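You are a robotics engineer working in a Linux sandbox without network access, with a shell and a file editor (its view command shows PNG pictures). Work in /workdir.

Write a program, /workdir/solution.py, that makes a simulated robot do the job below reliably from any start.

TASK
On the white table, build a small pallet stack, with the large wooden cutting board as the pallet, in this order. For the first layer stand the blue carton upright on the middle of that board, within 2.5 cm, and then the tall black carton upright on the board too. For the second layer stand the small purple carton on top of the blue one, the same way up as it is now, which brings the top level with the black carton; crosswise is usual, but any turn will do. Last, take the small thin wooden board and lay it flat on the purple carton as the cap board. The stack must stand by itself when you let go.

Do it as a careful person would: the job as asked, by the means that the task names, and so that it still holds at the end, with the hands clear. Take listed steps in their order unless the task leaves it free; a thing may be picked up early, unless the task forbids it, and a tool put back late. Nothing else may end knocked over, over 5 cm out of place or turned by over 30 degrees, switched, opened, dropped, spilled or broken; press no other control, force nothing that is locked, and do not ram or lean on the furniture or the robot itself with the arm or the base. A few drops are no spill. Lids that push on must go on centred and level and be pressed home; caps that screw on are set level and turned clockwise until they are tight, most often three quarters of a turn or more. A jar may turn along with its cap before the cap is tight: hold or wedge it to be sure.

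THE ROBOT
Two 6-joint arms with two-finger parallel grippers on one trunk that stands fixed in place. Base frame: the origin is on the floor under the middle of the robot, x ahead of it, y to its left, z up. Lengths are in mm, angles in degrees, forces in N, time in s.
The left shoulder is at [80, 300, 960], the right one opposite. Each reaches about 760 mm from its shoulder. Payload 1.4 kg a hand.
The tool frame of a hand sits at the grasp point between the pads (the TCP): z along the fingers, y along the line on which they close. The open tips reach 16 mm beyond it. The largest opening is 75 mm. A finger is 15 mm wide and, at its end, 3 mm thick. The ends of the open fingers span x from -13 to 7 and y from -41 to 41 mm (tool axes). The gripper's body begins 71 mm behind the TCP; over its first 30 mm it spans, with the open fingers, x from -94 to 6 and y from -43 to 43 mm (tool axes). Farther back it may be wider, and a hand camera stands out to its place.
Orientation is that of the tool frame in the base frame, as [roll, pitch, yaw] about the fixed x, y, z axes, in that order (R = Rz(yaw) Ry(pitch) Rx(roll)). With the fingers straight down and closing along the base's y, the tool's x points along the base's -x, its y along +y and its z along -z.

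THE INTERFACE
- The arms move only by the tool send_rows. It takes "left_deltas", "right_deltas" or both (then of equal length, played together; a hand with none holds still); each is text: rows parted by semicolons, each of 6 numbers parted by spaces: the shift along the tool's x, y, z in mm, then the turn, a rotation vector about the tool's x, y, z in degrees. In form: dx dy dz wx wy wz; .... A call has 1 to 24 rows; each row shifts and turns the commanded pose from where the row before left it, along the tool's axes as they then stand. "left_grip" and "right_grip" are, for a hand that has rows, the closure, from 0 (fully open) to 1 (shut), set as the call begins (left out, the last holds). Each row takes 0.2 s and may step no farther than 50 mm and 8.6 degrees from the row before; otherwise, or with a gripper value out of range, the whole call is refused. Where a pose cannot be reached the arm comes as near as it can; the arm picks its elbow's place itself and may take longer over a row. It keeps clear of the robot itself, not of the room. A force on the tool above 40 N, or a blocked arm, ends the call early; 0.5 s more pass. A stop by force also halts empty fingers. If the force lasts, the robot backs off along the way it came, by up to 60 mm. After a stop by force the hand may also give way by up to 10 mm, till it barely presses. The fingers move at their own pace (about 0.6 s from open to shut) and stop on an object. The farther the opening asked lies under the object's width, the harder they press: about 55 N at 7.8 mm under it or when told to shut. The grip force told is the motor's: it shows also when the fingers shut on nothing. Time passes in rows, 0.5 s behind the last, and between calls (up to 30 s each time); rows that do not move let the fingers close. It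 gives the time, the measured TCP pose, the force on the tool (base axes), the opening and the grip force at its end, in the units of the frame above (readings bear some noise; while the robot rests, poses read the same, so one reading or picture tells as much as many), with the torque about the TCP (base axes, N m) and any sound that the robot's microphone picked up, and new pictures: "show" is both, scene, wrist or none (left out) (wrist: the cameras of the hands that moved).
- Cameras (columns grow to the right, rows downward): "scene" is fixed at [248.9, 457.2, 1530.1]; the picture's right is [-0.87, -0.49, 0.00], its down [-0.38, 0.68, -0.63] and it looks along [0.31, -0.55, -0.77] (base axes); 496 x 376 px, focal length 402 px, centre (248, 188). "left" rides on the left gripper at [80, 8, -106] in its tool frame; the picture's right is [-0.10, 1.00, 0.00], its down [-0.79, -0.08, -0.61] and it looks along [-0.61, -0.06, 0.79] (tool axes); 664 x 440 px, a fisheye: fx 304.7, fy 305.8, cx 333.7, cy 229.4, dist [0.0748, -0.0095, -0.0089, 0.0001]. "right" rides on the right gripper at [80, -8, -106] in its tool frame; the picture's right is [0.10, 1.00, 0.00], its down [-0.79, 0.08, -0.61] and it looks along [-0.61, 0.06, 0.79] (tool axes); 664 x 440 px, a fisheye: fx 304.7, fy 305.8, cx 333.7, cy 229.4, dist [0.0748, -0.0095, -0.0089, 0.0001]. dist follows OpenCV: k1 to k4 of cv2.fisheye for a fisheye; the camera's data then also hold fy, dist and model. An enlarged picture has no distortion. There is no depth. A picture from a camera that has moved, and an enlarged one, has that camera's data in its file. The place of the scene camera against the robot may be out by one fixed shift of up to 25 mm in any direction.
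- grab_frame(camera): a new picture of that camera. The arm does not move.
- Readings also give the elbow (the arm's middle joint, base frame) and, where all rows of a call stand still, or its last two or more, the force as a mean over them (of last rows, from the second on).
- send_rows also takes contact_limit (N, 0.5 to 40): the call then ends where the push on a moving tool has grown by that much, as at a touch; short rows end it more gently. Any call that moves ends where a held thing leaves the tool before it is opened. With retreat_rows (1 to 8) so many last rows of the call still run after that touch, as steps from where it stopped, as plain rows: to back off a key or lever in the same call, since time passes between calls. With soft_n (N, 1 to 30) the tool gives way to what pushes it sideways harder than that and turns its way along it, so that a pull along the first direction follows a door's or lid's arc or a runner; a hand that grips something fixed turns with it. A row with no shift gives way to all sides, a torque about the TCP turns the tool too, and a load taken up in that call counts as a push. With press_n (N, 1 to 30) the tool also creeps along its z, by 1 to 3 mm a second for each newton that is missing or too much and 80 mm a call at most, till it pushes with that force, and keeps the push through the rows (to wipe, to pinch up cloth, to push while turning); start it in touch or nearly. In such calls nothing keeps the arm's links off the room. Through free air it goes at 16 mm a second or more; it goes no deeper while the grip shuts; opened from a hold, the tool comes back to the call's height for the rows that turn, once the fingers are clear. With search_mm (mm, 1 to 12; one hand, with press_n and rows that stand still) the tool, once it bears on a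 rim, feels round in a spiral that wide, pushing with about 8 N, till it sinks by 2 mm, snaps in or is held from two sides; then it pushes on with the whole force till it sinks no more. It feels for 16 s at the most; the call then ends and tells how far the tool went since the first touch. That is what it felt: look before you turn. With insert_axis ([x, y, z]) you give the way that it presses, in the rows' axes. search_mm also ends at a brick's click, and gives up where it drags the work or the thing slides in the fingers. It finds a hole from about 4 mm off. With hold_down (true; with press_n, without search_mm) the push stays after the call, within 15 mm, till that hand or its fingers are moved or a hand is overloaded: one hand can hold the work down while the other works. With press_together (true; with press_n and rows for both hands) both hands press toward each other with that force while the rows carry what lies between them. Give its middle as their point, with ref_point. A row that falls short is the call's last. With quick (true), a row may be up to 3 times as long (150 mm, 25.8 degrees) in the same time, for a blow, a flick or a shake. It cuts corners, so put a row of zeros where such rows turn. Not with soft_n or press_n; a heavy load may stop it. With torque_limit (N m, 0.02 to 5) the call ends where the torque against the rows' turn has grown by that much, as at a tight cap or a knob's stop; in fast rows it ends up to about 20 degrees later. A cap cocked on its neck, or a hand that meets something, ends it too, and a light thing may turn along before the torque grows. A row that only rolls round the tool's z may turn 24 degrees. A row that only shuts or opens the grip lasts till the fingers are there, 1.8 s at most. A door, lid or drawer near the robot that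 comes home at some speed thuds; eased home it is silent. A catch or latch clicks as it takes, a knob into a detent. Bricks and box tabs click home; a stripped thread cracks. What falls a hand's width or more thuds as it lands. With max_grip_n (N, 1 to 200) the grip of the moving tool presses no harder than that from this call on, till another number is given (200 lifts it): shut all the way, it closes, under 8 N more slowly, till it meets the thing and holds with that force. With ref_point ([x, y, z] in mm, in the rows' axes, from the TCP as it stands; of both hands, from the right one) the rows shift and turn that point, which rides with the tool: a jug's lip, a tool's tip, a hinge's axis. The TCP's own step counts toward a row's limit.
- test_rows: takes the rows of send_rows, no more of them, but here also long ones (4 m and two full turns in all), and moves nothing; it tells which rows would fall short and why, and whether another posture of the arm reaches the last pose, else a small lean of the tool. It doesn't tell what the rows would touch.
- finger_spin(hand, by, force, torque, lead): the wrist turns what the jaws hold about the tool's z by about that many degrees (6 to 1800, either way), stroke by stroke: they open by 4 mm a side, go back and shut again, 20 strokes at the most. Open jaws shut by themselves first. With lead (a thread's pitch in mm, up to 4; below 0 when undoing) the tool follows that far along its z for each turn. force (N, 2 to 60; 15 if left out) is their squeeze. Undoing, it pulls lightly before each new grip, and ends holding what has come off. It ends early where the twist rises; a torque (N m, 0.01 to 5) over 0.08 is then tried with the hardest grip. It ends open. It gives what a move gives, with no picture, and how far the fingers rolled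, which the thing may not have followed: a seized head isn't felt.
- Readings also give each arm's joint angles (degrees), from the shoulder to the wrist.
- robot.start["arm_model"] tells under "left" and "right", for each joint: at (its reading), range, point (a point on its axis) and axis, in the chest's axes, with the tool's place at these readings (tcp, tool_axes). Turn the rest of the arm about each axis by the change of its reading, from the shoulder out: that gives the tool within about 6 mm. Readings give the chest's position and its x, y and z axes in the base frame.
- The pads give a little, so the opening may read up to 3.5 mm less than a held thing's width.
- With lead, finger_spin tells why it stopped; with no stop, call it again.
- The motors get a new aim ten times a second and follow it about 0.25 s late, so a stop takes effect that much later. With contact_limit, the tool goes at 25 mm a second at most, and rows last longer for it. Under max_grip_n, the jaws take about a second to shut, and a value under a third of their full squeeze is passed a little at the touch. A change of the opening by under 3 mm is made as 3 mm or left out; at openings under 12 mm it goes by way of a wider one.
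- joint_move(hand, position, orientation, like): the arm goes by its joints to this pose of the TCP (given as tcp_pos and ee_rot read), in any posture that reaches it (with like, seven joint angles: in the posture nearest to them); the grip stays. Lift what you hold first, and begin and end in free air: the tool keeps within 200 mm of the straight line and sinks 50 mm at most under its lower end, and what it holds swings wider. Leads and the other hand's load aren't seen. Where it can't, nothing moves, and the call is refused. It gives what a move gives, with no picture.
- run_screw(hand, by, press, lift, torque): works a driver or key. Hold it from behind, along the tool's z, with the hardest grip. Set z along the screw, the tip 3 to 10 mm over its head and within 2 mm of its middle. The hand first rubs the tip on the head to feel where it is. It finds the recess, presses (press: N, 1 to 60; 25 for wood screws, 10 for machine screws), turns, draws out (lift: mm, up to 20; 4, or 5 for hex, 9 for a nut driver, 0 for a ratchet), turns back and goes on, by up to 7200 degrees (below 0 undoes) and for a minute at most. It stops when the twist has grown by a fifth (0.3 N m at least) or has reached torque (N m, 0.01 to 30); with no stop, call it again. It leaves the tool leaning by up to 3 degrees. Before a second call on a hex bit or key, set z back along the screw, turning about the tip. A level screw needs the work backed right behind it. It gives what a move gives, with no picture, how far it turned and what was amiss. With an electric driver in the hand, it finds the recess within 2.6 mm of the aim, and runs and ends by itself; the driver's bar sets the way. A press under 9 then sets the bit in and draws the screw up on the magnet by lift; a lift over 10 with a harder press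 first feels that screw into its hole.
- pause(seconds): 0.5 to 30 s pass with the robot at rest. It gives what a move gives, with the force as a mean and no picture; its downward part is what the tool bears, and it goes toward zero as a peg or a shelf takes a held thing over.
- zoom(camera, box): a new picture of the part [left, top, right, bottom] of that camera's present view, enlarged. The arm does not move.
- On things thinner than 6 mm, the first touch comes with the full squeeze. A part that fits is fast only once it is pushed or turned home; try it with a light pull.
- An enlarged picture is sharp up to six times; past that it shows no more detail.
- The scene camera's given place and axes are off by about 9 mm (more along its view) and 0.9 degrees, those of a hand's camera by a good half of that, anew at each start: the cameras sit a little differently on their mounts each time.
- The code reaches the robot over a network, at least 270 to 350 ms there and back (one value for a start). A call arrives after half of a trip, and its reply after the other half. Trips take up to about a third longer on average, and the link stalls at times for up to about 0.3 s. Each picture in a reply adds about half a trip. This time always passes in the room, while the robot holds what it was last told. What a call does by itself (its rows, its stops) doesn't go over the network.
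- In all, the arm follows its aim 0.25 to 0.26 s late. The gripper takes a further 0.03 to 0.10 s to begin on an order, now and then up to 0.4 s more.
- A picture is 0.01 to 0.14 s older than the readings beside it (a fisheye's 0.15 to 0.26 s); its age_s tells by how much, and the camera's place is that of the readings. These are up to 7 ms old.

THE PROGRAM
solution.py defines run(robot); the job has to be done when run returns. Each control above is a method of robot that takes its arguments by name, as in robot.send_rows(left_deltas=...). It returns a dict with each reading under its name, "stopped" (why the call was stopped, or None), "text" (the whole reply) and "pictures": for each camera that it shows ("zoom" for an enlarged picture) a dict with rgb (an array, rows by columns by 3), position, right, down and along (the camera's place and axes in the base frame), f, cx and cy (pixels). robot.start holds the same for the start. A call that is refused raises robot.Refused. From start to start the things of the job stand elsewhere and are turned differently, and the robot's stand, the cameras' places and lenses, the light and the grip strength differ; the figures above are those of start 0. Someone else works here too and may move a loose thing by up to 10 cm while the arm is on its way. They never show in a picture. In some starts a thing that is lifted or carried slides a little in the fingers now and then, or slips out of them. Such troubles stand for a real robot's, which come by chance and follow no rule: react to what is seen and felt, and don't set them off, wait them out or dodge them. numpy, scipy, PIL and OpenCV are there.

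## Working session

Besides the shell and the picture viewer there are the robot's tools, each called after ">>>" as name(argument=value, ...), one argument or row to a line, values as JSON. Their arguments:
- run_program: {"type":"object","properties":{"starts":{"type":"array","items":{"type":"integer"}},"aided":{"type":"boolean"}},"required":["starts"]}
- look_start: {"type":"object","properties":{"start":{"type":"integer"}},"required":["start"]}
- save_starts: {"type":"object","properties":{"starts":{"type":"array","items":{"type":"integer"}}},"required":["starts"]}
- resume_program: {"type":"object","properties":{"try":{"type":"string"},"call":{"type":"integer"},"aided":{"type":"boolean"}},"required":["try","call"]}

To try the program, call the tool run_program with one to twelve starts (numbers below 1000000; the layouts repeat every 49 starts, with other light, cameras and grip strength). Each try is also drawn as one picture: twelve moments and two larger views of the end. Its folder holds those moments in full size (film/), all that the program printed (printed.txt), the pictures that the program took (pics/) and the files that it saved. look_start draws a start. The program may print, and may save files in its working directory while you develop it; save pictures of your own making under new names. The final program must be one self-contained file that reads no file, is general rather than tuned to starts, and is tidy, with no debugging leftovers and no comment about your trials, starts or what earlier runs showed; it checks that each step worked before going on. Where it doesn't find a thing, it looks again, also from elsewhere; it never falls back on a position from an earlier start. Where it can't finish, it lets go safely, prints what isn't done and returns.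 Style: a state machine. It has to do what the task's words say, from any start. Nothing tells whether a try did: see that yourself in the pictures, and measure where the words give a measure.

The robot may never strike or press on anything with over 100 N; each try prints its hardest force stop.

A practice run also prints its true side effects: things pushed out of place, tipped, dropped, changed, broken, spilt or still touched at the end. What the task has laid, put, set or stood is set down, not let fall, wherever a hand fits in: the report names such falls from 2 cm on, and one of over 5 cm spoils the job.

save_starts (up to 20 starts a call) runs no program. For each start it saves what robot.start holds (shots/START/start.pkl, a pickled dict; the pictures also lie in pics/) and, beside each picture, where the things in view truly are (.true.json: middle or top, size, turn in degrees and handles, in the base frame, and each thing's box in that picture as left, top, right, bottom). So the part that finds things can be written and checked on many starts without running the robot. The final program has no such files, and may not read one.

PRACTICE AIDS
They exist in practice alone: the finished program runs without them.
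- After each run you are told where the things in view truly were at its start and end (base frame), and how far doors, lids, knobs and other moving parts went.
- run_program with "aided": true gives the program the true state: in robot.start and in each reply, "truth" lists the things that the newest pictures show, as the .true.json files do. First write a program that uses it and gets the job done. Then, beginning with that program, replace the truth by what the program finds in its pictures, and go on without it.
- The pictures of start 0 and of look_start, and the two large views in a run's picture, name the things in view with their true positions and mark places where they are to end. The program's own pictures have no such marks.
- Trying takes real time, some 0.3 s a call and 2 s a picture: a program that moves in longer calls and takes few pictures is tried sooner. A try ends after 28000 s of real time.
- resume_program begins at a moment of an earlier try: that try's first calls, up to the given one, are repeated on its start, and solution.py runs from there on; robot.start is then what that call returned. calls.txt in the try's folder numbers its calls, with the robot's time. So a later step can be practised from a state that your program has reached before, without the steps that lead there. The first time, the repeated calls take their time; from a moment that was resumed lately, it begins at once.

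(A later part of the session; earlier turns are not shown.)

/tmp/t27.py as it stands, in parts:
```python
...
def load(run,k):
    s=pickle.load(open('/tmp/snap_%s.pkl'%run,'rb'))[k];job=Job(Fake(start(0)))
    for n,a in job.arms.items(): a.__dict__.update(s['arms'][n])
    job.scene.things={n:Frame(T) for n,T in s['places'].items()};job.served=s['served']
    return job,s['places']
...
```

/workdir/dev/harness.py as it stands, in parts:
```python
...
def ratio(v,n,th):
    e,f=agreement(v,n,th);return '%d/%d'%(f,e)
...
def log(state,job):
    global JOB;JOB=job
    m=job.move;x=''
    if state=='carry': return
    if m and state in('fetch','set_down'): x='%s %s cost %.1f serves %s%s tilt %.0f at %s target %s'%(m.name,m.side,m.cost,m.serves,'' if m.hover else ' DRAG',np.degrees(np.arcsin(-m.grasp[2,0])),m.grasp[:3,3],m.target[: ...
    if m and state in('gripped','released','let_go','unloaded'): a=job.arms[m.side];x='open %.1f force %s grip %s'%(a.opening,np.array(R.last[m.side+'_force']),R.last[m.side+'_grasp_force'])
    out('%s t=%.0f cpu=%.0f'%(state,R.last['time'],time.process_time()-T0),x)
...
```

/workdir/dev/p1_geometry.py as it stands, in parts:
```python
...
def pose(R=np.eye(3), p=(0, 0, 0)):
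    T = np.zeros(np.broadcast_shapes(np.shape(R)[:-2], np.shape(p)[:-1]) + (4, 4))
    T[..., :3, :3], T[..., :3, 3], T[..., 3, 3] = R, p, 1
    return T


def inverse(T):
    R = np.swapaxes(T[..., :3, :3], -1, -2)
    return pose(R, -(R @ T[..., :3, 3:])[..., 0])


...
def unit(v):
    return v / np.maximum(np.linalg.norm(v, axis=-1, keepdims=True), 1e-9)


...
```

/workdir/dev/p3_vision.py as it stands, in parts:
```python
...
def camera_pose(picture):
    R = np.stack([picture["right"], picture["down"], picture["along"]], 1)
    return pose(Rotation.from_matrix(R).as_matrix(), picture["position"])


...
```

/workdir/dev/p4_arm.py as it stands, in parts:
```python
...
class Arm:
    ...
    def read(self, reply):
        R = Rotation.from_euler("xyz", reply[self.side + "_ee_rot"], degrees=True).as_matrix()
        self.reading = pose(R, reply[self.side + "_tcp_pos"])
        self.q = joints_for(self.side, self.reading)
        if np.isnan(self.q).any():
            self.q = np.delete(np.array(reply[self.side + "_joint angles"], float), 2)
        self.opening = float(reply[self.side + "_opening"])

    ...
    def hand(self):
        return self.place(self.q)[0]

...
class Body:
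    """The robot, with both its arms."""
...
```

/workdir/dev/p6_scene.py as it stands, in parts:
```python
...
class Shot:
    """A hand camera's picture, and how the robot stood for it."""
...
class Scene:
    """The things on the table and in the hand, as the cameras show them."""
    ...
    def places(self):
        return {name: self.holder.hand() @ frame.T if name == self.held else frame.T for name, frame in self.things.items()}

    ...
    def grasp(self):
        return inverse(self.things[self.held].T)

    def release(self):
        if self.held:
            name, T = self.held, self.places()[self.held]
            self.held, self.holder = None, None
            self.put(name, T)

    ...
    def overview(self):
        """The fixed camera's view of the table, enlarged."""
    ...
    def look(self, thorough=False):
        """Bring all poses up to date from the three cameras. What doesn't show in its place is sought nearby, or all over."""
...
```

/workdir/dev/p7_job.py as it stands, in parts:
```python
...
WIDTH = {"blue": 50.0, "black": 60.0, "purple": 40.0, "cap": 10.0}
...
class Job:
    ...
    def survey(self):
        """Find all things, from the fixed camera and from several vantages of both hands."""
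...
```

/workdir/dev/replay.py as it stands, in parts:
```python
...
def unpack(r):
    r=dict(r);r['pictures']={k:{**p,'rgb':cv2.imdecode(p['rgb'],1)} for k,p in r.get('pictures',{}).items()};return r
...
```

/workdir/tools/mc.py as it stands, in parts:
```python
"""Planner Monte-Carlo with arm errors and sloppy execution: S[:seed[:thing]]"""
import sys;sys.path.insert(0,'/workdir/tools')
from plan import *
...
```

View /workdir/view/a.png

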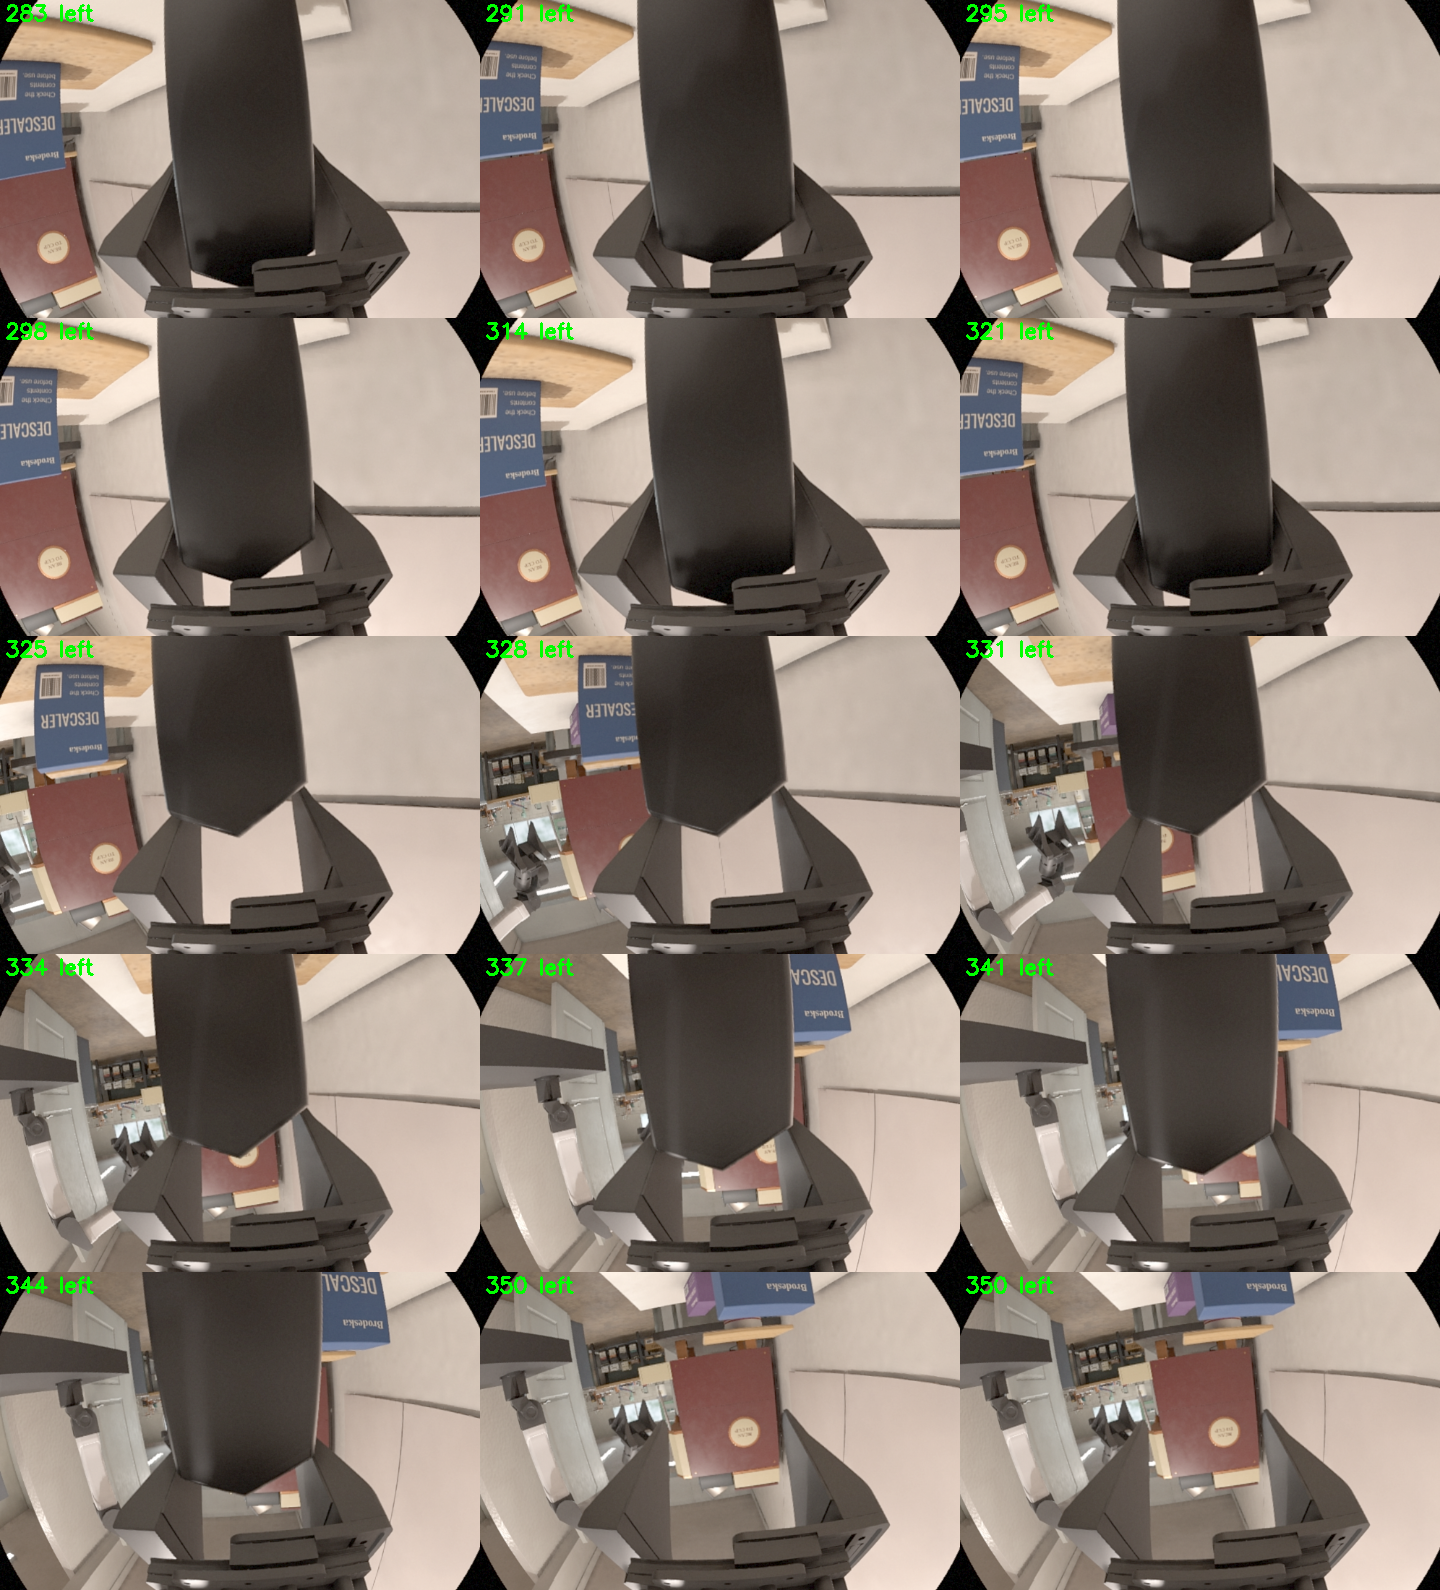

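```bash
cd /workdir; cat dev/p3_vision.py; cat dev/replay.py dev/perc.py; cat tools/ov.py
```

```text
from p2_robot import *  #DEV


# ---------------------------------------------------------------- cameras and colours

COLOUR = {"table": "white", "pallet": "wood", "cap": "wood", "tin": "red", "blue": "blue", "purple": "purple", "black": "black",
          "left": "black", "right": "black"}
CARTONS = ("blue", "black", "purple")
TABLE_TOP = 760.0


class Frame:
    """A pose under estimation: in the base frame or on a parent, with its prior and that prior's spread."""

    def __init__(self, T, parent=None):
        self.T, self.parent = T, parent
        self.expect(np.zeros(6))

    def expect(self, spread, T=None):
        self.T = self.T if T is None else T
        spread = np.array(spread, float)
        self.prior, self.covariance = self.T, spread if spread.ndim == 2 else np.diag(np.maximum(spread, 1e-3) ** 2)
        return self

    def world(self):
        return self.T if self.parent is None else self.parent.world() @ self.T

    def lineage(self):
        return [self] + (self.parent.lineage() if self.parent else [])

    def motion(self, X):
        """How world points X riding on this frame move with its twist: (n, 3, 6)."""
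        A = np.eye(3) if self.parent is None else self.parent.world()[:3, :3]
        spin = np.radians(np.cross(A.T[None], (X - self.world()[:3, 3])[:, None])).transpose(0, 2, 1)
        return np.concatenate([np.broadcast_to(A, spin.shape), spin], 2)


def camera_pose(picture):
    R = np.stack([picture["right"], picture["down"], picture["along"]], 1)
    return pose(Rotation.from_matrix(R).as_matrix(), picture["position"])


def above(x, level, softness):
    return 0.5 + 0.5 * np.tanh((x - level) / (2 * softness))


def pick(image, uv):
    """The image's values at the pixel places uv (..., 2), interpolated."""
    flat = np.asarray(uv, np.float32).reshape(-1, 2)
    padded = np.resize(flat, (-(-max(len(flat), 1) // 1024), 1024, 2))
    values = cv2.remap(image, padded, None, cv2.INTER_LINEAR, borderMode=cv2.BORDER_REPLICATE)
    return values.reshape((-1,) + image.shape[2:])[:len(flat)].reshape(uv.shape[:-1] + image.shape[2:])


class View:
    """One picture, with the frame of its camera."""

    def __init__(self, picture, camera):
        self.camera = camera
        self.rgb = cv2.GaussianBlur(np.asarray(picture["rgb"], np.float32), (0, 0), 0.7)
        self.focal = np.array([picture["f"], picture.get("fy", picture["f"])], float)
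        self.centre = np.array([picture["cx"], picture["cy"]], float)
        self.size = np.array(self.rgb.shape[1::-1])
        self.angles = self.radii = None
        if picture.get("model") == "fisheye":
            self.angles = np.linspace(0, 1.45, 300)
            self.radii = self.angles * np.polyval(np.r_[picture["dist"][::-1], 1], self.angles ** 2)
        self.robot_depth = np.full(self.rgb.shape[:2], 1e5, np.float32)
        self.colours = {}

    def eye(self):
        return self.camera.world()[:3, 3]

    def pixels(self, C):
        """Pixel places of points in the camera's axes; far outside the picture for those it can't see."""
        if self.angles is None:
            scale = 1 / np.maximum(C[..., 2], 1e-3)
        else:
            r = np.maximum(np.hypot(C[..., 0], C[..., 1]), 1e-6)
            scale = np.interp(np.arctan2(r, C[..., 2]), self.angles, self.radii, right=50.0) / r
        return np.clip(C[..., :2] * scale[..., None] * self.focal + self.centre, -2e4, 2e4)

    def project(self, X):
        T = self.camera.world()
        return self.pixels((X - T[:3, 3]) @ T[:3, :3])

    def rays(self, uv):
        """Unit rays (base frame) through pixel places."""
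        m = (uv - self.centre) / self.focal
        r = np.maximum(np.linalg.norm(m, axis=-1, keepdims=True), 1e-9)
        angle = np.arctan(r) if self.angles is None else np.interp(r, self.radii, self.angles)
        return np.concatenate([m / r * np.sin(angle), np.cos(angle)], -1) @ self.camera.world()[:3, :3].T

    def inside(self, uv, margin=3):
        ok = ((uv > margin) & (uv < self.size - 1 - margin)).all(-1)
        if self.angles is not None:
            ok &= np.linalg.norm((uv - self.centre) / self.focal, axis=-1) < 1.1
        return ok

    def sparse_pixels(self, step):
        return grid(np.arange(step / 2, self.size[1], step), np.arange(step / 2, self.size[0], step))[:, ::-1]

    def tint(self):
        """The camera's colour cast, from where the white table is expected."""
        uv = self.sparse_pixels(4)
        rays, eye = self.rays(uv), self.eye()
        hit = eye + rays * ((TABLE_TOP - eye[2]) / np.minimum(rays[:, 2:], -1e-6))
        zone = (np.abs(hit[:, 0] - 600) < 250) & (np.abs(hit[:, 1] + 50) < 380)
        c = pick(self.rgb, uv[zone])
        c = c[c[:, 2] > 0.7 * np.percentile(c[:, 2], 80)] + 1
        unclipped = c[c.max(1) < 250]
        c = unclipped if len(unclipped) > 40 else c
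        cool = c[:, 2] / c[:, 0]
        return np.median((c / c[:, 2:])[cool >= np.percentile(cool, 30)], 0)

    def balance(self, tint):
        """Maps of how well each pixel fits each colour."""
        white = tint * max(np.percentile((self.rgb / tint).min(2), 92), 110)
        L = np.log((self.rgb / white.astype(np.float32)) + 0.03)
        red, blue, light = L[..., 0] - L[..., 1], L[..., 2] - L[..., 1], L[..., 1]
        grey = 1 - above(np.hypot(red, blue), 0.2, 0.03)
        self.colours = {
            "blue": above(blue - red, 0.33, 0.05) * above(-red, 0.04, 0.03),
            "purple": above(red + blue, 0.28, 0.05) * above(np.minimum(red, blue), 0.05, 0.025),
            "red": above(red, 0.58, 0.07),
            "wood": above(red - blue, 0.28, 0.035) * above(light, -1.35, 0.1) * above(-red, -0.42, 0.04) * above(-blue, 0.1, 0.03),
            "black": above(-light, 0.95, 0.12) * np.maximum(grey, above(-light, 2.2, 0.1)),
            "dark": above(-light, 0.55, 0.1) * above(blue - red, -0.3, 0.04),
            "white": np.clip(1 + light / 0.6, 0, 1) * grey,
            "light": light}
        return self

    def mask_robot(self, solids, balls):
        """Note how far off the robot is in each pixel: solids are (Solid, pose) pairs, balls (centres, radii)."""
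        uv = self.sparse_pixels(4)
        rays, eye = self.rays(uv), self.eye()
        depth = np.full(len(uv), 1e5)
        for solid, T in solids:
            depth = np.minimum(depth, solid.entry(carry(inverse(T), eye[None])[0], rays @ T[:3, :3]))
        for centre, radius in zip(*balls):
            along = rays @ (centre - eye)
            hit = (along > 0) & (np.sum((centre - eye) ** 2) - along ** 2 < radius ** 2)
            depth[hit] = np.minimum(depth[hit], along[hit] - radius)
        coarse = depth.reshape(-1, len(np.arange(2, self.size[0], 4))).astype(np.float32)
        self.robot_depth = cv2.resize(cv2.erode(coarse, np.ones((3, 3))), tuple(self.size), interpolation=cv2.INTER_NEAREST)
        return self

    def clear(self, name, X, uv, things):
        """Which of these points of a thing are in plain sight, and not in front of something of the same colour."""
        eye = self.eye()
        distance = np.linalg.norm(X - eye, axis=-1)
        ok = self.inside(uv) & (pick(self.robot_depth, uv.round()) > (1e4 if name == "black" else distance))
        for n, frame in things.items():
            if n not in (name, "table") and ok.any():
                T = frame.world()
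                entry = SHAPES[n].entry(carry(inverse(T), eye[None])[0], (X[ok] - eye) @ T[:3, :3])
                ok[ok] = entry > (1e3 if COLOUR[n] == COLOUR[name] else 0.99)
        return ok

    def outline(self, name, T, spacing):
        """Points on the outline of a thing at pose T, about spacing pixels apart, and the way outward at each."""
        P, D = LOOKS[name].outline(carry(inverse(T), self.eye()[None])[0], spacing / self.focal[0])
        X = carry(T, P)
        return X, unit(np.cross(D @ T[:3, :3].T, X - self.eye()))


# ---------------------------------------------------------------- fitting shapes to pictures

def find_edges(view, name, things, reach):
    """Along a thing's expected outline: the points, their pixel normals, how far off its edge lies, and how surely."""
    X, out = view.outline(name, things[name].world(), 10 if name == "table" else 5)
    uv = view.project(X)
    normal = unit(view.project(X + 0.1 * out) - uv)
    slack = min(reach, 3) * out * np.linalg.norm(X - view.eye(), axis=1, keepdims=True) / view.focal[0]
    ok = view.clear(name, X + slack, view.project(X + slack), things) & view.clear(name, X - slack, view.project(X - slack), things)
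    X, uv, normal = X[ok], uv[ok], normal[ok]
    if not len(X):
        return X, normal, np.zeros(0), np.zeros(0)
    steps = np.arange(-reach - 4, reach + 5.0)
    lines = (uv[:, None, None] + steps[:, None, None] * normal[:, None, None]
             + np.array([-1.5, 0, 1.5])[:, None] * (normal @ [[0, 1], [-1, 0]])[:, None, None])
    n = 2 * reach + 1

    def beside(colour, way):
        member = pick(view.colours[colour], lines).mean(2)
        return sum(member[:, 4 + way * k:4 + way * k + n] for k in (2, 3, 4)) / 3

    colour = pick(view.rgb, lines).mean(2)
    slope = np.linalg.norm(colour[:, 2:] - colour[:, :-2], axis=2)
    sharp = np.maximum(slope[:, 3:-3] - 0.5 * (slope[:, 1:-5] + slope[:, 5:-1]), 0)         # the rims of shadows are soft
    likely = np.clip((beside(COLOUR[name], -1) - beside(COLOUR[name], 1) - 0.2) / 0.3, 0, 1)
    if name in CARTONS:
        likely = np.maximum(likely, 0.6 * beside("dark", -1) * (1 - (name != "black") * beside(COLOUR[name], 1)))
    if name == "black":                                                                      # near wood it takes on its hue
        inner, outer = beside("light", -1), beside("light", 1)
        likely = np.maximum(likely, 0.8 * above(-inner, 1.1, 0.1) * above(outer - inner, 0.3, 0.06))
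    weight = likely * np.clip((sharp - 2) / 7, 0, 1) * view.inside(lines[:, 4:-4, 1])
    best = (weight * sharp ** 0.5 * np.exp(-0.5 * (steps[4:-4] / reach) ** 2)).argmax(1)
    rows = np.arange(len(X))
    a, b, c = (slope[rows, best + 3 + k] for k in (-1, 0, 1))
    return X, normal, steps[best + 4] + np.clip(0.5 * (a - c) / np.minimum(a - 2 * b + c, -1e-3), -0.7, 0.7), weight[rows, best]


def pixel_gradient(view, X, normal):
    """How far each point moves along its pixel normal for a millimetre along each base axis."""
    return np.einsum("nkp,np->nk", view.project(X[:, None] + 0.1 * np.eye(3)) - view.project(X)[:, None], normal) / 0.1


def fit(views, things, free, reaches=(12, 8, 5, 3, 3), names=None):
    """Move the free frames so that the things' outlines meet the edges in the views. Gives each one's information."""
    column = {frame: 6 * i for i, frame in enumerate(free)}
    stiffness = block_diag(*[np.linalg.inv(f.covariance) for f in free])
    for reach in reaches:
        blocks, offsets, weights = [np.zeros((0, len(stiffness)))], [np.zeros(0)], [np.zeros(0)]
        for view in views:
            for name in names or things:
                X, normal, offset, weight = find_edges(view, name, things, reach)
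                gradient = pixel_gradient(view, X, normal)
                J = np.zeros((len(X), len(stiffness)))
                for frames, sign in ((things[name].lineage(), 1), (view.camera.lineage(), -1)):
                    for frame in frames:
                        if frame in column:
                            J[:, column[frame]:column[frame] + 6] += sign * np.einsum("nk,nkj->nj", gradient, frame.motion(X))
                blocks.append(J)
                offsets.append(offset)
                weights.append(weight * (0.4 if name == "table" else 1))
        J, offset, weight = np.concatenate(blocks), np.concatenate(offsets), np.concatenate(weights)
        pull = stiffness @ np.concatenate([twist_between(f.T, f.prior) for f in free])
        step = np.zeros(len(stiffness))
        for scale in (0.8, 0.5, 0.35, 0.3):
            w = weight / (1 + ((offset - J @ step) / (scale * reach)) ** 2) ** 2 / (0.4 * reach) ** 2
            H = J.T @ (J * w[:, None]) + stiffness
            step = np.linalg.solve(H, J.T @ (w * offset) + pull)
        for frame, i in column.items():
            frame.T = nudged(frame.T, step[i:i + 6])
    return {frame: H[i:i + 6, i:i + 6] for frame, i in column.items()}


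def agreement(views, name, things, across=None):
    """How many outline points of a thing should show in the views, and at how many an edge is really there.
    With across, only the edges count that lie across this direction."""
    expected = found = 0
    for view in views:
        X, normal, offset, weight = find_edges(view, name, things, 4)
        counted = np.ones(len(X), bool) if across is None else np.abs(unit(pixel_gradient(view, X, normal)) @ across) > 0.3
        expected, found = expected + counted.sum(), found + weight[counted & (np.abs(offset) < 1.8)].sum()
    return expected, found


# ---------------------------------------------------------------- coarse search

def probes(view, name, T, spacing, width):
    """Points on a thing's outline, with the step (width mm, or 3 pixels at least) to just outside it."""
    distance = np.linalg.norm(T[:3, 3] - view.eye())
    X, out = view.outline(name, T, spacing * view.focal[0] / distance)
    depth = np.linalg.norm(X - view.eye(), axis=1, keepdims=True)
    return X, out * np.maximum(width, 3 * depth / view.focal[0])


def evidence(view, name, inner, outer, valid):
    """For pairs of pixel places: up to 1 where the thing's colour ends between them, below 0 where it is missing."""
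    member = view.colours[COLOUR[name]]
    within, beyond = pick(member, inner), pick(member, outer)
    return (within * (1 - beyond) - 0.6 * (1 - within)) * (valid & view.inside(inner) & view.inside(outer))


def scan(views, name, things, T, shifts, width):
    """The evidence for a thing at pose T under each of the shifts."""
    total = np.zeros(len(shifts))
    for view in views:
        X, out = probes(view, name, T, 14, width)
        if len(X):
            X = X + shifts[:, None]
            inner = view.project(X - out)
            valid = view.clear(name, X - out, inner, things)
            total += evidence(view, name, inner, view.project(X + out), valid).sum(1)
    return total


def shows(views, name, centre, radius):
    """Whether any view has the thing's colour near this place."""
    X = centre + grid(*[np.linspace(-radius, radius, 7)] * 2, [-20, 0, 20])
    return any((pick(v.colours[COLOUR[name]], v.project(X)) * v.inside(v.project(X)) > 0.5).sum() >= 2 for v in views)


def search(views, name, things, starts):
    """The pose with the best evidence for a thing within 50 mm of any of these; None if there is hardly any."""
    coarse = grid(*[np.arange(-43.75, 50, 12.5)] * 2, [0])
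    found = []
    for T in starts:
        scores = scan(views, name, {}, T, coarse, 9)
        found.append((scores.max(), shifted(T, coarse[scores.argmax()])))
    fine = grid(*[np.arange(-12, 13, 4)] * 2, [0])
    best = (3, None)
    for _, T in sorted(found, key=lambda f: -f[0])[:10]:
        for angle in (0, -7, 7):
            turned = nudged(T, np.array([0, 0, 0, 0, 0, angle]))
            scores = scan(views, name, things, turned, fine, 5)
            best = max(best, (scores.max(), shifted(turned, fine[scores.argmax()])), key=lambda f: f[0])
    return best[1]


def realign(view, things, frame, degrees):
    """Turn the frame that carries the view's camera, by up to so many degrees, till the things match the picture."""
    centre, limit = np.zeros(3), degrees
    for width in (10, 5):
        turns = centre + grid(*[np.linspace(-limit, limit, 9)] * 3)
        R = Rotation.from_rotvec(turns, degrees=True).as_matrix()
        pivot = frame.world()[:3, 3]
        cameras = inverse(pose(R, pivot - R @ pivot) @ view.camera.world())
        total = -2.0 * np.sum(turns ** 2, 1) / degrees ** 2
        for name, thing in things.items():
            X, out = probes(view, name, thing.world(), 40 if name == "table" else 14, width)
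            keep = view.inside(view.project(X), -40)
            if keep.any() and frame not in thing.lineage():
                X, out = X[keep], out[keep]
                inner, outer = view.pixels(carry(cameras, X - out)), view.pixels(carry(cameras, X + out))
                valid = view.clear(name, X, view.project(X), things) & (pick(view.robot_depth, inner.round()) > 1e4)
                total += evidence(view, name, inner, outer, valid).sum(1)
        centre, limit = turns[total.argmax()], limit / 3
    frame.T = nudged(frame.T, np.r_[0, 0, 0, centre])


def calibrate_mount(views, side, mount):
    """Where a hand's camera really sits, from how its open fingers show in these views."""
    jaws = {side: Frame(np.eye(4))}
    camera = Frame(mount).expect([5, 4, 5, 0.3, 0.3, 0.3])
    shifts = grid(*[np.arange(-13.5, 14, 1.5)] * 3)
    total = -0.02 * np.sum(shifts ** 2, 1)
    for view in views:
        view.camera = camera
        X, out = view.outline(side, np.eye(4), 5)
        X = X - shifts[:, None]
        total += evidence(view, side, view.project(X - 1.5 * out), view.project(X + 1.5 * out), True).sum(1)
    camera.T = shifted(camera.T, shifts[total.argmax()])
    fit(views, jaws, [camera], (8, 5, 4, 3))
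    return camera.T
"""Replay a recorded run offline."""
import pickle,glob,sys
import harness,p6_scene,p7_job
from p7_job import *
from viz import overlay,classes
from mont import mont
def unpack(r):
    r=dict(r);r['pictures']={k:{**p,'rgb':cv2.imdecode(p['rgb'],1)} for k,p in r.get('pictures',{}).items()};return r
class End(Exception): pass
class Replay:
    class Refused(Exception): pass
    def __init__(s,d):
        s.log=pickle.load(open(d+'/log.pkl','rb'));s.start=unpack(s.log[0][2]);s.i=0
    def __getattr__(s,n):
        def g(**k):
            s.i+=1
            if s.i>=len(s.log) or s.log[s.i][0]!=n or s.log[s.i][1].get('show')!=k.get('show'): raise End(s.i)
            return unpack(s.log[s.i][2])
        return g
def rundir(x): return (glob.glob('/workdir/runs/'+x) or sorted(glob.glob('/workdir/runs/'+x+'*')))[-1]
def survey_data(d):
    """Scene with the survey's inputs, without planning."""
    R=Replay(d);body=Body(R);sc=Scene(body);shots=[];ov=None
    for i,(n,k,r) in enumerate(R.log[1:],1):
        if n=='zoom':
            if ov is not None: break
            R.i=i-1;ov=sc.overview();continue
        if 'left_grip' in k or 'right_grip' in k: break
        if 'left_tcp_pos' not in r: continue
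        for a in body.arms.values(): a.read(r)
        if k.get('show'):
            if ov is not None and R.log[i+1][0]=='zoom': break
            r=unpack(r);shots+=[Shot(body.arms[s],r['pictures'][s],body.arms) for s in SIDES if s in r['pictures']]
    return sc,ov,shots
"""Replay only the perception of a recorded run."""
from replay import *
from data import truth_of,tilts_of
import time
np.set_printoptions(precision=1,suppress=True,linewidth=200)
class Feed:
    def __init__(s,log): s.log=log;s.i=0;s.start=unpack(log[0][2])
    def send_rows(s,**k): r=unpack(s.log[s.i][2]);s.i+=1;return {**r,'stopped':None}
    def zoom(s,**k):
        assert s.log[s.i][0]=='zoom';r=unpack(s.log[s.i][2]);s.i+=1;return r
def looks(d,upto=10**9):
    """yields (call, scene, views, truth, tilts, gauge) after each full look"""
    got={}
    p6_scene.DEBUG=lambda kind,sc,shots,views: got.update(views=views,shots=shots)
    sc,ov,shots=survey_data(d);log=sc.body.robot.log;ok=sc.survey(ov,shots)
    first=next(i for i,(n,k,r) in enumerate(log) if 'left_grip' in k or 'right_grip' in k)
    truth={};tilts={}
    for n,k,r in log[:first]:
        if r.get('truth'): truth.update(truth_of(r['truth']))
    if not truth:
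        from data import truth_all
        truth=truth_all(int(d.split('start')[-1]));truth.pop('table');aided=False
    else: aided=True
    P=sc.places();G=harness.gauge(P,truth,[n for n in truth if n in P])
    yield 0,sc,got['views'],dict(truth),tilts,G
    feed=sc.body.robot=Feed(log);i=first
    while i<min(len(log),upto+1):
        n,k,r=log[i]
        if r.get('truth'): truth.update(truth_of(r['truth']));tilts.update(tilts_of(r['truth']))
        if n=='send_rows':
            for a in sc.arms.values(): a.read(r)
            for s,a in sc.arms.items():
                g=k.get(s+'_grip')
                if g==1 and a.opening>4 and not sc.held:
                    P=sc.places();name=min(STEPS,key=lambda m:gap([(SHAPES[m],P[m])],a.hand()[None,None,:3,3])[0])
                    gr=inverse(P[name])@a.hand()
                    if name=='cap':
                        y=UP*np.sign(gr[2,1]);z=unit(gr[:3,2]*[1,1,0]);gr=pose(np.c_[np.cross(y,z),y,z],gr[:3,3]*[1,1,0])
                    sc.take(name,a,gr)
                elif g is not None and g<1 and sc.holder is a: sc.release()
            if k.get('show')=='wrist' and i+1<len(log) and log[i+1][0]=='zoom':
                feed.i=i;sc.look();yield i,sc,got['views'],dict(truth) if aided else {},tilts,G
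        i+=1
def errors(sc,truth,G):
    return {n:np.r_[(G@T)[:3,3]-truth[n][:3,3],0 if n=='tin' else (yaw_of(G@T)-yaw_of(truth[n])+90)%180-90] for n,T in sc.places().items() if n in truth}
if __name__=='__main__':
    v='-v' in sys.argv
    for a in [a for a in sys.argv[1:] if a!='-v']:
        d=rundir(a);E={};t0=time.process_time();k=0
        for i,sc,views,truth,tilts,G in looks(d):
            line=[];k+=1
            for n,e in errors(sc,truth,G).items():
                ex,f=agreement(views,n,sc.things)
                E.setdefault(n,[]).append((np.linalg.norm(e[:3]),abs(e[3]),f/ex if ex>15 else np.nan,i))
                if np.linalg.norm(e[:3])>6 or abs(e[3])>3.5 or (ex>15 and f<.45*ex): line.append('%s %s(%.0f,%.0f,%.0f,%.0f)'%(n.upper() if n==sc.held else n,'+'.join(harness.ratio([w],n,sc.things) for w in views),*e))
            if v and (line or sc.lost): print('  [%d]'%i,*line,sc.lost or '')
        print(d.split('/')[-1],'%d looks %.0fs'%(k,time.process_time()-t0),' '.join('%s %.0f@%d/%.0fd/%.2f'%(n[:3],np.max(np.array(e)[:,0]),e[np.argmax(np.array(e)[:,0])][3],np.max(np.array(e)[:,1]),np.nanmin(np.array(e)[:,2])) for n,e in E.items()),flush=True)
import sys;sys.path.insert(0,'/workdir/dev')
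from perc import *
# usage: run name S call[:viewidx]...
name=sys.argv[2];want=[(int(a.split(':')[0]),[int(c) for c in a.split(':')[1]]) for a in sys.argv[3:]];ims=[]
for i,sc,views,truth,tilts,G in looks(rundir(sys.argv[1]),max(w[0] for w in want)):
    for c,idx in want:
        if c==i:
            for j in idx:
                v=views[j];uv=v.project(carry(sc.places()[name],SHAPES[name].corners));lo,hi=uv.min(0)-25,uv.max(0)+25
                lo=np.maximum(lo,0).astype(int);hi=np.minimum(hi,v.size).astype(int)
                if (hi-lo).min()<10: continue
                S=min(5,380/(hi-lo).max());sl=(slice(int(lo[1]*S),int(hi[1]*S)),slice(int(lo[0]*S),int(hi[0]*S)))
                a=overlay(v,sc.things,S,[name])[sl].copy();b=cv2.resize(classes(v),None,fx=S,fy=S)[sl]
                cv2.putText(a,'%d:%d %s'%(i,j,harness.ratio([v],name,sc.things)),(3,14),0,.5,(0,255,255),1);ims+=[a,b]
cv2.imwrite('/workdir/view/a.png',mont(ims,4))
```

```bash
cd /workdir; cat dev/p1_geometry.py
```

```text
import numpy as np
import cv2
from scipy.linalg import block_diag
from scipy.spatial import ConvexHull
from scipy.spatial.transform import Rotation

# ---------------------------------------------------------------- poses (4 x 4, mm and degrees)

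UP = np.array([0.0, 0.0, 1.0])


def turn(axis, degrees):
    """Rotation about axis 0, 1 or 2; for an array of angles, one matrix each."""
    a = np.radians(degrees)
    i, j = (axis + 1) % 3, (axis + 2) % 3
    R = np.zeros(np.shape(a) + (3, 3))
    R[..., axis, axis] = 1
    R[..., i, i] = R[..., j, j] = np.cos(a)
    R[..., j, i] = np.sin(a)
    R[..., i, j] = -np.sin(a)
    return R


def pose(R=np.eye(3), p=(0, 0, 0)):
    T = np.zeros(np.broadcast_shapes(np.shape(R)[:-2], np.shape(p)[:-1]) + (4, 4))
    T[..., :3, :3], T[..., :3, 3], T[..., 3, 3] = R, p, 1
    return T


def inverse(T):
    R = np.swapaxes(T[..., :3, :3], -1, -2)
    return pose(R, -(R @ T[..., :3, 3:])[..., 0])


def carry(T, points):
    return points @ np.swapaxes(T[..., :3, :3], -1, -2) + T[..., None, :3, 3]


def shifted(T, d):
    return pose(T[..., :3, :3], T[..., :3, 3] + d)


def nudged(T, twist):
    """T shifted by twist[:3] and turned about its own origin by twist[3:], in the outer axes."""
    return pose(Rotation.from_rotvec(twist[3:], degrees=True).as_matrix() @ T[:3, :3], T[:3, 3] + twist[:3])


def twist_between(A, B):
    """The twist that nudges A into B."""
    return np.r_[B[:3, 3] - A[:3, 3], Rotation.from_matrix(B[:3, :3] @ A[:3, :3].T).as_rotvec(degrees=True)]


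def apart(A, B):
    """Distance and angle between two poses."""
    t = twist_between(A, B)
    return np.linalg.norm(t[:3]), np.linalg.norm(t[3:])


def yaw_of(T):
    return np.degrees(np.arctan2(T[1, 0] - T[0, 1], T[0, 0] + T[1, 1]))


def lean_of(T):
    return np.degrees(np.arccos(np.clip(T[2, 2], -1, 1)))


def levelled(T, pivot):
    """T tipped about a point till its most nearly upright axis is upright."""
    axis = np.abs(T[2, :3]).argmax()
    tip = np.cross(T[:3, axis] * np.sign(T[2, axis]), UP)
    R = Rotation.from_rotvec(unit(tip) * np.arcsin(min(np.linalg.norm(tip), 1))).as_matrix()
    return pose(R, pivot - R @ pivot) @ T


def unit(v):
    return v / np.maximum(np.linalg.norm(v, axis=-1, keepdims=True), 1e-9)


def grid(*axes):
    return np.stack(np.meshgrid(*axes, indexing="ij"), -1).reshape(-1, len(axes)).astype(float)


# ---------------------------------------------------------------- the shapes of things

class Solid:
    """A convex solid: its corners, its face planes, and its edges with the two faces at each."""

    def __init__(self, corners):
        hull = ConvexHull(corners)
        self.corners = hull.points[hull.vertices]
        self.planes, face = np.unique(hull.equations.round(5) + 0.0, axis=0, return_inverse=True)
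        edges = [(np.delete(tri, k), (face[i], face[j])) for i, tri in enumerate(hull.simplices)
                 for k, j in enumerate(hull.neighbors[i]) if face[i] < face[j]]
        self.edge_ends = hull.points[np.array([e[0] for e in edges])]
        self.edge_faces = np.array([e[1] for e in edges])
        self.half = np.abs(self.corners).max(0)
        self.roof, self.round = None, False

    def distance(self, x, y, z):
        """The signed distance of points from the box or cylinder round the solid, less the parts above its roof."""
        if self.round:
            x, y = np.hypot(x, y), 0 * y
        a, b, c = (np.abs(v) - float(h) for v, h in zip((x, y, z), self.half))
        outside = np.sqrt(np.maximum(a, 0) ** 2 + np.maximum(b, 0) ** 2 + np.maximum(c, 0) ** 2)
        d = outside + np.minimum(np.maximum(np.maximum(a, b), c), 0)
        return d if self.roof is None else np.maximum(d, (z - self.half[2] + self.roof * np.abs(y)) / np.hypot(1, self.roof))

    def skin(self):
        """Points on the faces of that box, closer together on its edges."""
        steps = [np.linspace(-h, h, 2 * int(h / 26 + 1) + 1) for h in self.half]
        fine = [np.linspace(-h, h, int(h / 5) + 2) for h in self.half]
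        faces, edges = grid(*steps), grid(*fine)
        return np.r_[faces[(np.abs(faces) == self.half).sum(1) == 1], edges[(np.abs(edges) == self.half).sum(1) >= 2]]

    def outline(self, eye, step):
        """Points on the outline as seen from eye, about step radians apart, with their edges' directions."""
        facing = self.planes[:, :3] @ eye + self.planes[:, 3] > 0
        ends = self.edge_ends[facing[self.edge_faces[:, 0]] != facing[self.edge_faces[:, 1]]]
        points, directions = [np.zeros((0, 3))], [np.zeros((0, 3))]
        for a, b in ends:
            u, v = unit(a - eye), unit(b - eye)
            n = int(np.arccos(np.clip(u @ v, -1, 1)) / step + 0.4)
            t = (np.arange(n) + 0.5) / max(n, 1)
            wa, wb = (1 - t) / np.linalg.norm(a - eye), t / np.linalg.norm(b - eye)
            points.append((wa[:, None] * a + wb[:, None] * b) / (wa + wb)[:, None])
            d = unit(b - a)
            directions.append(np.tile(d * np.sign(np.cross(u, d) @ (self.corners.mean(0) - eye)), (n, 1)))
        return np.concatenate(points), np.concatenate(directions)

    def entry(self, eye, rays):
        """Where eye + t * ray enters the solid (inf where it misses)."""
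        speed = rays @ self.planes[:, :3].T
        speed[np.abs(speed) < 1e-9] = 1e-9
        t = -(self.planes[:, :3] @ eye + self.planes[:, 3]) / speed
        near = np.where(speed < 0, t, 0).max(1)
        return np.where(near < np.where(speed > 0, t, np.inf).min(1), near, np.inf)


def mirrored(points):
    """The points with their mirror images in x and in y."""
    return np.concatenate([np.array(points, float) * [i, j, 1] for i in (1, -1) for j in (1, -1)])


def block(x, y, z):
    return Solid(mirrored([(x / 2, y / 2, z / 2), (x / 2, y / 2, -z / 2)]))


def board(x, y, z, corner, bevel):
    return Solid(mirrored([(x / 2 - corner + (corner - inset) * np.cos(a), y / 2 - corner + (corner - inset) * np.sin(a), h)
                           for inset, h in ((bevel, z / 2), (0, z / 2 - bevel), (0, bevel - z / 2), (bevel, -z / 2))
                           for a in np.radians([0, 30, 60, 90])]))


def gabled(x, y, z, roof, bevel):
    solid = Solid(mirrored([(x / 2 - along, w, h) for along, inset in ((0, bevel), (bevel, 0)) for w, h in
                            ((y / 2 - inset, -z / 2 + inset + 0.8), (y / 2 - inset, z / 2 - roof - inset / 2),
                             (0, z / 2 - inset))]))
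    solid.half, solid.roof = np.array([x, y, z]) / 2, 2 * roof / y
    return solid


def cylinder(diameter, bottom, top):
    solid = Solid([turn(2, angle) @ (diameter / 2, 0, h) for angle in range(0, 360, 15) for h in (bottom, top)])
    solid.round = True
    return solid


def label(diameter, bottom, top):
    """A label round a tin, less its upper rim, whose far half the tin hides."""
    solid = cylinder(diameter, bottom, top)
    seen = solid.edge_ends[..., 2].min(1) < top
    solid.edge_ends, solid.edge_faces = solid.edge_ends[seen], solid.edge_faces[seen]
    return solid


SHAPES = {
    "table": block(500, 700, 1),
    "pallet": board(280, 200, 14, 12, 1.5),
    "blue": block(90, 50, 130),
    "black": gabled(70, 60, 205, 18.5, 2.0),
    "purple": block(100, 40, 70),
    "cap": block(190, 132, 10),
    "tin": cylinder(84, -60, 60),
}
```

```bash
cd /workdir; cat > tools/ureplay.py <<'EOF'
"""Offline perception replay of an unaided run from its pics/. replay(run, startlog, events, hi) yields (n, scene, views)."""
import sys,json,os,glob;sys.path.insert(0,'/workdir/dev')
from replay import *
np.set_printoptions(precision=1,suppress=True,linewidth=200)
def replay(run,startlog,EV,hi,first=38):
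    d='/workdir/runs/%s/pics/'%run
    start=unpack(pickle.load(open('/workdir/runs/%s/log.pkl'%startlog,'rb'))[0][2])
    def pic(n,k):
        p=json.load(open(d+'%03d_%s.json'%(n,k)));p['rgb']=cv2.imread(d+'%03d_%s.png'%(n,k))[...,::-1].copy();return p
    class Fake:
        def __init__(s): s.start=start;s.open={'left':75,'right':75};s.last=dict(start)
        def reply(s,n):
            r=dict(s.last);r['pictures']={};r['stopped']=None
            for side in SIDES:
                if os.path.exists(d+'%03d_%s.json'%(n,side)):
                    p=r['pictures'][side]=pic(n,side);T=camera_pose(p)@inverse(M[side])
                    r[side+'_tcp_pos']=T[:3,3];r[side+'_ee_rot']=Rotation.from_matrix(T[:3,:3]).as_euler('xyz',degrees=True)
                r[side+'_opening']=s.open[side]
            s.last=r;return r
        def send_rows(s,**k): return s.reply(s.n)
        def zoom(s,**k): return {'pictures':{'zoom':pic(s.z,'zoom')}}
    F=Fake();body=Body(F);sc=Scene(body);M={s:a.mount.copy() for s,a in body.arms.items()}
    files=sorted((int(os.path.basename(f).split('_')[0]),os.path.basename(f)[:-5].split('_')[1]) for f in glob.glob(d+'*.json'))
    zooms=[n for n,k in files if k=='zoom']
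    r=F.reply(zooms[0]+1)
    for a in body.arms.values(): a.read(r)
    F.z=zooms[0];ov=sc.overview();shots=[]
    for n in sorted({n for n,k in files if k in SIDES and zooms[0]<n<zooms[1]-1}):
        r=F.reply(n)
        for a in body.arms.values(): a.read(r)
        shots+=[Shot(body.arms[s],r['pictures'][s],body.arms) for s in r['pictures']]
    got={}
    p6_scene.DEBUG=lambda kind,sc,shots,views: got.update(views=views,shots=shots)
    print('survey',sc.survey(ov,shots))
    def take(name,side):
        a=body.arms[side];gr=inverse(sc.places()[name])@a.hand()
        if name=='cap':
            y=UP*np.sign(gr[2,1]);z=unit(gr[:3,2]*[1,1,0]);gr=pose(np.c_[np.cross(y,z),y,z],gr[:3,3]*[1,1,0])
        sc.take(name,a,gr);F.open[side]=WIDTH[name]-1
    def rel(side): F.open[side]=OPENING[sc.held];sc.release()
    for z in zooms[1:]:
        n=max(n for n,k in files if k=='left' and n<z)
        if n>hi: break
        F.n=n;F.z=z
        yield 'before',n,sc,None
        sc.look()
        yield 'after',n,sc,got['views']
        if n in EV:
            e=EV[n]
            take(*e) if len(e)==2 else rel(e[0])
EOF
cat > /tmp/u4908.py <<'EOF'
import sys;sys.path.insert(0,'/workdir/tools')
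from ureplay import *
EV={74:('black','left'),98:('left',),121:('black','left'),159:('left',),214:('blue','left'),244:('left',),283:('black','left'),298:('left',),314:('black','left'),344:('left',)}
for w,n,sc,views in replay('024_start4908','026_start4908',EV,373):
    if w=='after' and n>70:
        P=sc.places();m='black'
        print(n,sc.held,P[m][:3,3].round(),'axis',P[m][:3,2]*100,'+'.join(harness.ratio([v],m,sc.things) for v in views),sc.grasp()[:3,3] if sc.held else '',sc.lost,sc.vague,flush=True)
        if n in (321,325,350,354,368): pickle.dump((sc.things,views,sc.first_grasp),open('/tmp/s%d.pkl'%n,'wb'))
EOF
time python3 /tmp/u4908.py
```

```text
survey True
74 None [428. 191. 863.] axis [ -0.  -0. 100.] 59/61+22/30+13/26  set() set()
86 black [417. 195. 867.] axis [ 3.1 -1.2 99.9] 81/88+19/28+12/25 [-7.7 -0.5 64.9] set() set()
89 black [426. 191. 872.] axis [  0.5  -0.6 100. ] 80/86+15/28+14/27 [-7.7 -0.4 64.9] set() set()
94 black [430. 189. 867.] axis [  0.4   0.8 100. ] 78/84+22/28+11/25 [-7.9 -0.4 64.6] set() set()
98 black [431. 189. 867.] axis [  0.3   0.5 100. ] 78/83+23/30+11/24 [-8.  -0.4 64.2] set() set()
107 None [430. 188. 863.] axis [ -0.  -0. 100.] 77/87+26/41+24/47  set() set()
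111 None [430. 188. 863.] axis [ -0.  -0. 100.] 111/119+27/41+24/47  set() set()
115 None [430. 188. 863.] axis [ -0.  -0. 100.] 93/104+26/40+25/47  set() set()
121 None [430. 188. 863.] axis [ -0.  -0. 100.] 61/61+21/29+12/25  set() set()
128 black [431. 188. 886.] axis [  0.1  -0.4 100. ] 68/69+23/29+16/27 [-1.  -1.  48.7] set() set()
132 black [430. 224. 920.] axis [  1.3  -0.3 100. ] 63/68+19/30+7/19 [-0.8 -0.5 49.3] set() set()
135 black [474. 252. 929.] axis [ -0.6   0.1 100. ] 62/70+19/26+6/12 [-1.1 -0.6 49.3] set() set()
138 black [529. 258. 929.] axis [ -0.2  -0.1 100. ] 66/70+13/17+5/8 [-1.1 -0.7 49.1] set() set()
142 black [581. 247. 925.] axis [ -0.1  -1.4 100. ] 70/70+6/9+8/8 [-1.3 -0.7 49.2] set() set()
145 black [635. 234. 916.] axis [  0.8  -3.  100. ] 70/70+7/7+6/6 [-1.3 -0.6 50.1] set() set()
148 black [661. 207. 898.] axis [  0.6  -2.2 100. ] 69/69+5/6+9/9 [-1.4 -0.4 50.7] set() set()
152 black [671. 169. 880.] axis [  0.  -0. 100.] 68/69+9/9+4/5 [-1.1 -0.5 51. ] set() set()
156 black [670. 168. 868.] axis [  0.2  -0.5 100. ] 68/69+11/11+5/5 [-1.1 -0.5 51. ] set() set()
159 black [673. 170. 862.] axis [ -0.2   0.3 100. ] 69/70+11/11+5/5 [-1.2 -0.5 50.1] set() set()
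165 None [672. 170. 863.] axis [ -0.  -0. 100.] 85/94+11/11+20/22  set() set()
168 None [672. 170. 863.] axis [ -0.  -0. 100.] 61/78+11/11+23/26  set() set()
172 None [672. 170. 863.] axis [ -0.  -0. 100.] 67/76+11/11+22/24  set() set()
175 None [672. 170. 863.] axis [ -0.  -0. 100.] 67/71+11/11+22/24  set() set()
178 None [671. 170. 863.] axis [ -0.  -0. 100.] 36/65+11/11+21/24  set() set()
181 None [671. 170. 863.] axis [ -0.  -0. 100.] 35/60+11/11+24/27  set() set()
185 None [671. 170. 863.] axis [ -0.  -0. 100.] 35/52+11/11+24/27  set() set()
189 None [671. 170. 863.] axis [ -0.  -0. 100.] 44/59+11/11+24/27  set() set()
192 None [671. 171. 863.] axis [ -0.  -0. 100.] 46/58+11/11+23/27  set() set()
195 None [671. 171. 863.] axis [ -0.  -0. 100.] 44/49+11/11+23/27  set() set()
198 None [671. 171. 862.] axis [ -0.  -0. 100.] 37/41+11/11+23/27  set() set()
203 None [671. 171. 863.] axis [ -0.  -0. 100.] 31/40+11/11+23/27  set() set()
207 None [671. 170. 862.] axis [ -0.  -0. 100.] 42/51+12/12+23/27  set() set()
214 None [671. 170. 862.] axis [ -0.  -0. 100.] 0/0+12/12+24/27  set() set()
219 blue [671. 170. 863.] axis [ -0.  -0. 100.] 0/0+12/12+22/27 [ 1.6 -0.7 21.9] set() set()
222 blue [670. 171. 863.] axis [ -0.  -0. 100.] 49/52+2/2+20/27 [-0.9  0.  21.3] set() set()
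226 blue [670. 171. 863.] axis [ -0.  -0. 100.] 91/105+0/0+21/27 [-0.2 -0.2 21.3] set() set()
229 blue [670. 171. 863.] axis [ -0.  -0. 100.] 83/86+0/0+20/27 [-0.1 -0.3 20.5] set() set()
232 blue [670. 171. 863.] axis [ -0.  -0. 100.] 55/58+4/4+20/27 [-0.  -0.7 21.4] set() set()
235 blue [670. 171. 863.] axis [ -0.  -0. 100.] 49/52+3/3+20/27 [ 0.  -0.7 21.5] set() set()
240 blue [669. 171. 863.] axis [ -0.  -0. 100.] 50/52+3/3+20/27 [ 0.2 -0.6 24.9] set() set()
244 blue [669. 171. 863.] axis [ -0.  -0. 100.] 51/53+4/4+20/27 [ 0.3 -0.7 24.2] set() set()
249 None [670. 171. 863.] axis [ -0.  -0. 100.] 75/87+5/5+21/27  set() set()
253 None [671. 171. 863.] axis [ -0.  -0. 100.] 35/45+11/11+21/27  set() set()
256 None [671. 171. 863.] axis [ -0.  -0. 100.] 29/36+10/10+21/27  set() set()
260 None [671. 170. 863.] axis [ -0.  -0. 100.] 0/0+11/11+21/27  set() set()
263 None [671. 170. 863.] axis [ -0.1  -0.  100. ] 1/2+11/11+25/27  set() set()
266 None [671. 170. 863.] axis [ -0.1  -0.  100. ] 12/35+11/11+13/16  set() set()
269 None [672. 171. 863.] axis [ -0.1  -0.  100. ] 30/56+10/10+14/16  set() set()
273 None [672. 170. 863.] axis [ -0.1  -0.  100. ] 54/72+11/11+17/20  set() set()
278 None [672. 170. 863.] axis [ -0.1  -0.  100. ] 92/100+11/11+17/23  set() set()
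283 None [672. 169. 863.] axis [ -0.1  -0.  100. ] 60/61+11/11+3/8  set() set()
291 black [665. 169. 870.] axis [  2.3   0.1 100. ] 77/83+10/11+0/2 [-4.2 -0.3 61.2] set() set()
295 black [671. 167. 870.] axis [  0.1   0.1 100. ] 78/83+9/10+0/3 [-4.3 -0.3 61.2] set() set()
298 black [673. 168. 863.] axis [ -0.4   0.1 100. ] 77/82+11/11+0/4 [-4.2 -0.3 61.1] set() set()
303 None [673. 169. 862.] axis [ -0.  -0. 100.] 78/86+11/11+14/21  set() set()
309 None [673. 168. 862.] axis [ -0.  -0. 100.] 93/101+11/11+15/22  set() set()
314 None [673. 168. 862.] axis [ -0.  -0. 100.] 61/61+11/11+3/7  set() set()
321 black [672. 166. 886.] axis [  0.2   0.1 100. ] 68/69+9/9+2/8 [ 1.2  0.2 46.5] set() set()
325 black [662. 147. 910.] axis [  0.   -1.1 100. ] 69/69+5/8+0/7 [-2.8 -1.4 46.6] set() set()
328 black [620. 113. 910.] axis [  0.5  -1.  100. ] 69/69+8/13+0/4 [-2.6 -1.3 46.9] set() set()
331 black [581.  82. 911.] axis [ -0.4   0.3 100. ] 67/68+7/16+0/2 [-2.8 -1.4 46.5] set() set()
334 black [544.  53. 914.] axis [-2.1 -5.1 99.8] 64/68+10/20+0/5 [-2.4 -1.4 47.1] set() set()
337 black [506.  37. 875.] axis [ -5.5 -20.5  97.7] 79/95+18/23+3/9 [-0.7 -1.9 90.9] set() set()
341 black [500.  35. 874.] axis [ -6.2 -22.7  97.2] 82/96+20/25+3/9 [-0.4 -1.8 89.8] set() set()
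344 black [497.  32. 877.] axis [ -6.  -24.4  96.8] 82/95+18/25+3/8 [-0.2 -1.4 88.7] set() set()
350 None [454. 148. 795.] axis [ 14.9 -98.9   0. ] 0/0+23/32+14/26  set() set()
354 None [454. 148. 795.] axis [ 14.2 -99.   -0. ] 31/49+22/31+17/28  set() set()
357 None [453. 148. 795.] axis [ 13.9 -99.   -0. ] 51/66+22/31+13/26  set() set()
361 None [453. 147. 795.] axis [ 14.1 -99.   -0. ] 87/102+22/31+6/20  set() set()
364 None [453. 148. 795.] axis [ 14.2 -99.   -0. ] 108/130+22/28+3/17  set() set()
368 None [453. 147. 795.] axis [ 14.2 -99.   -0. ] 114/137+23/28+3/16  set() set()
373 None [453. 147. 795.] axis [ 14.1 -99.   -0. ] 58/58+10/16+8/24  set() set()
real	1m38.328s
user	2m46.645s
sys	0m0.845s
```

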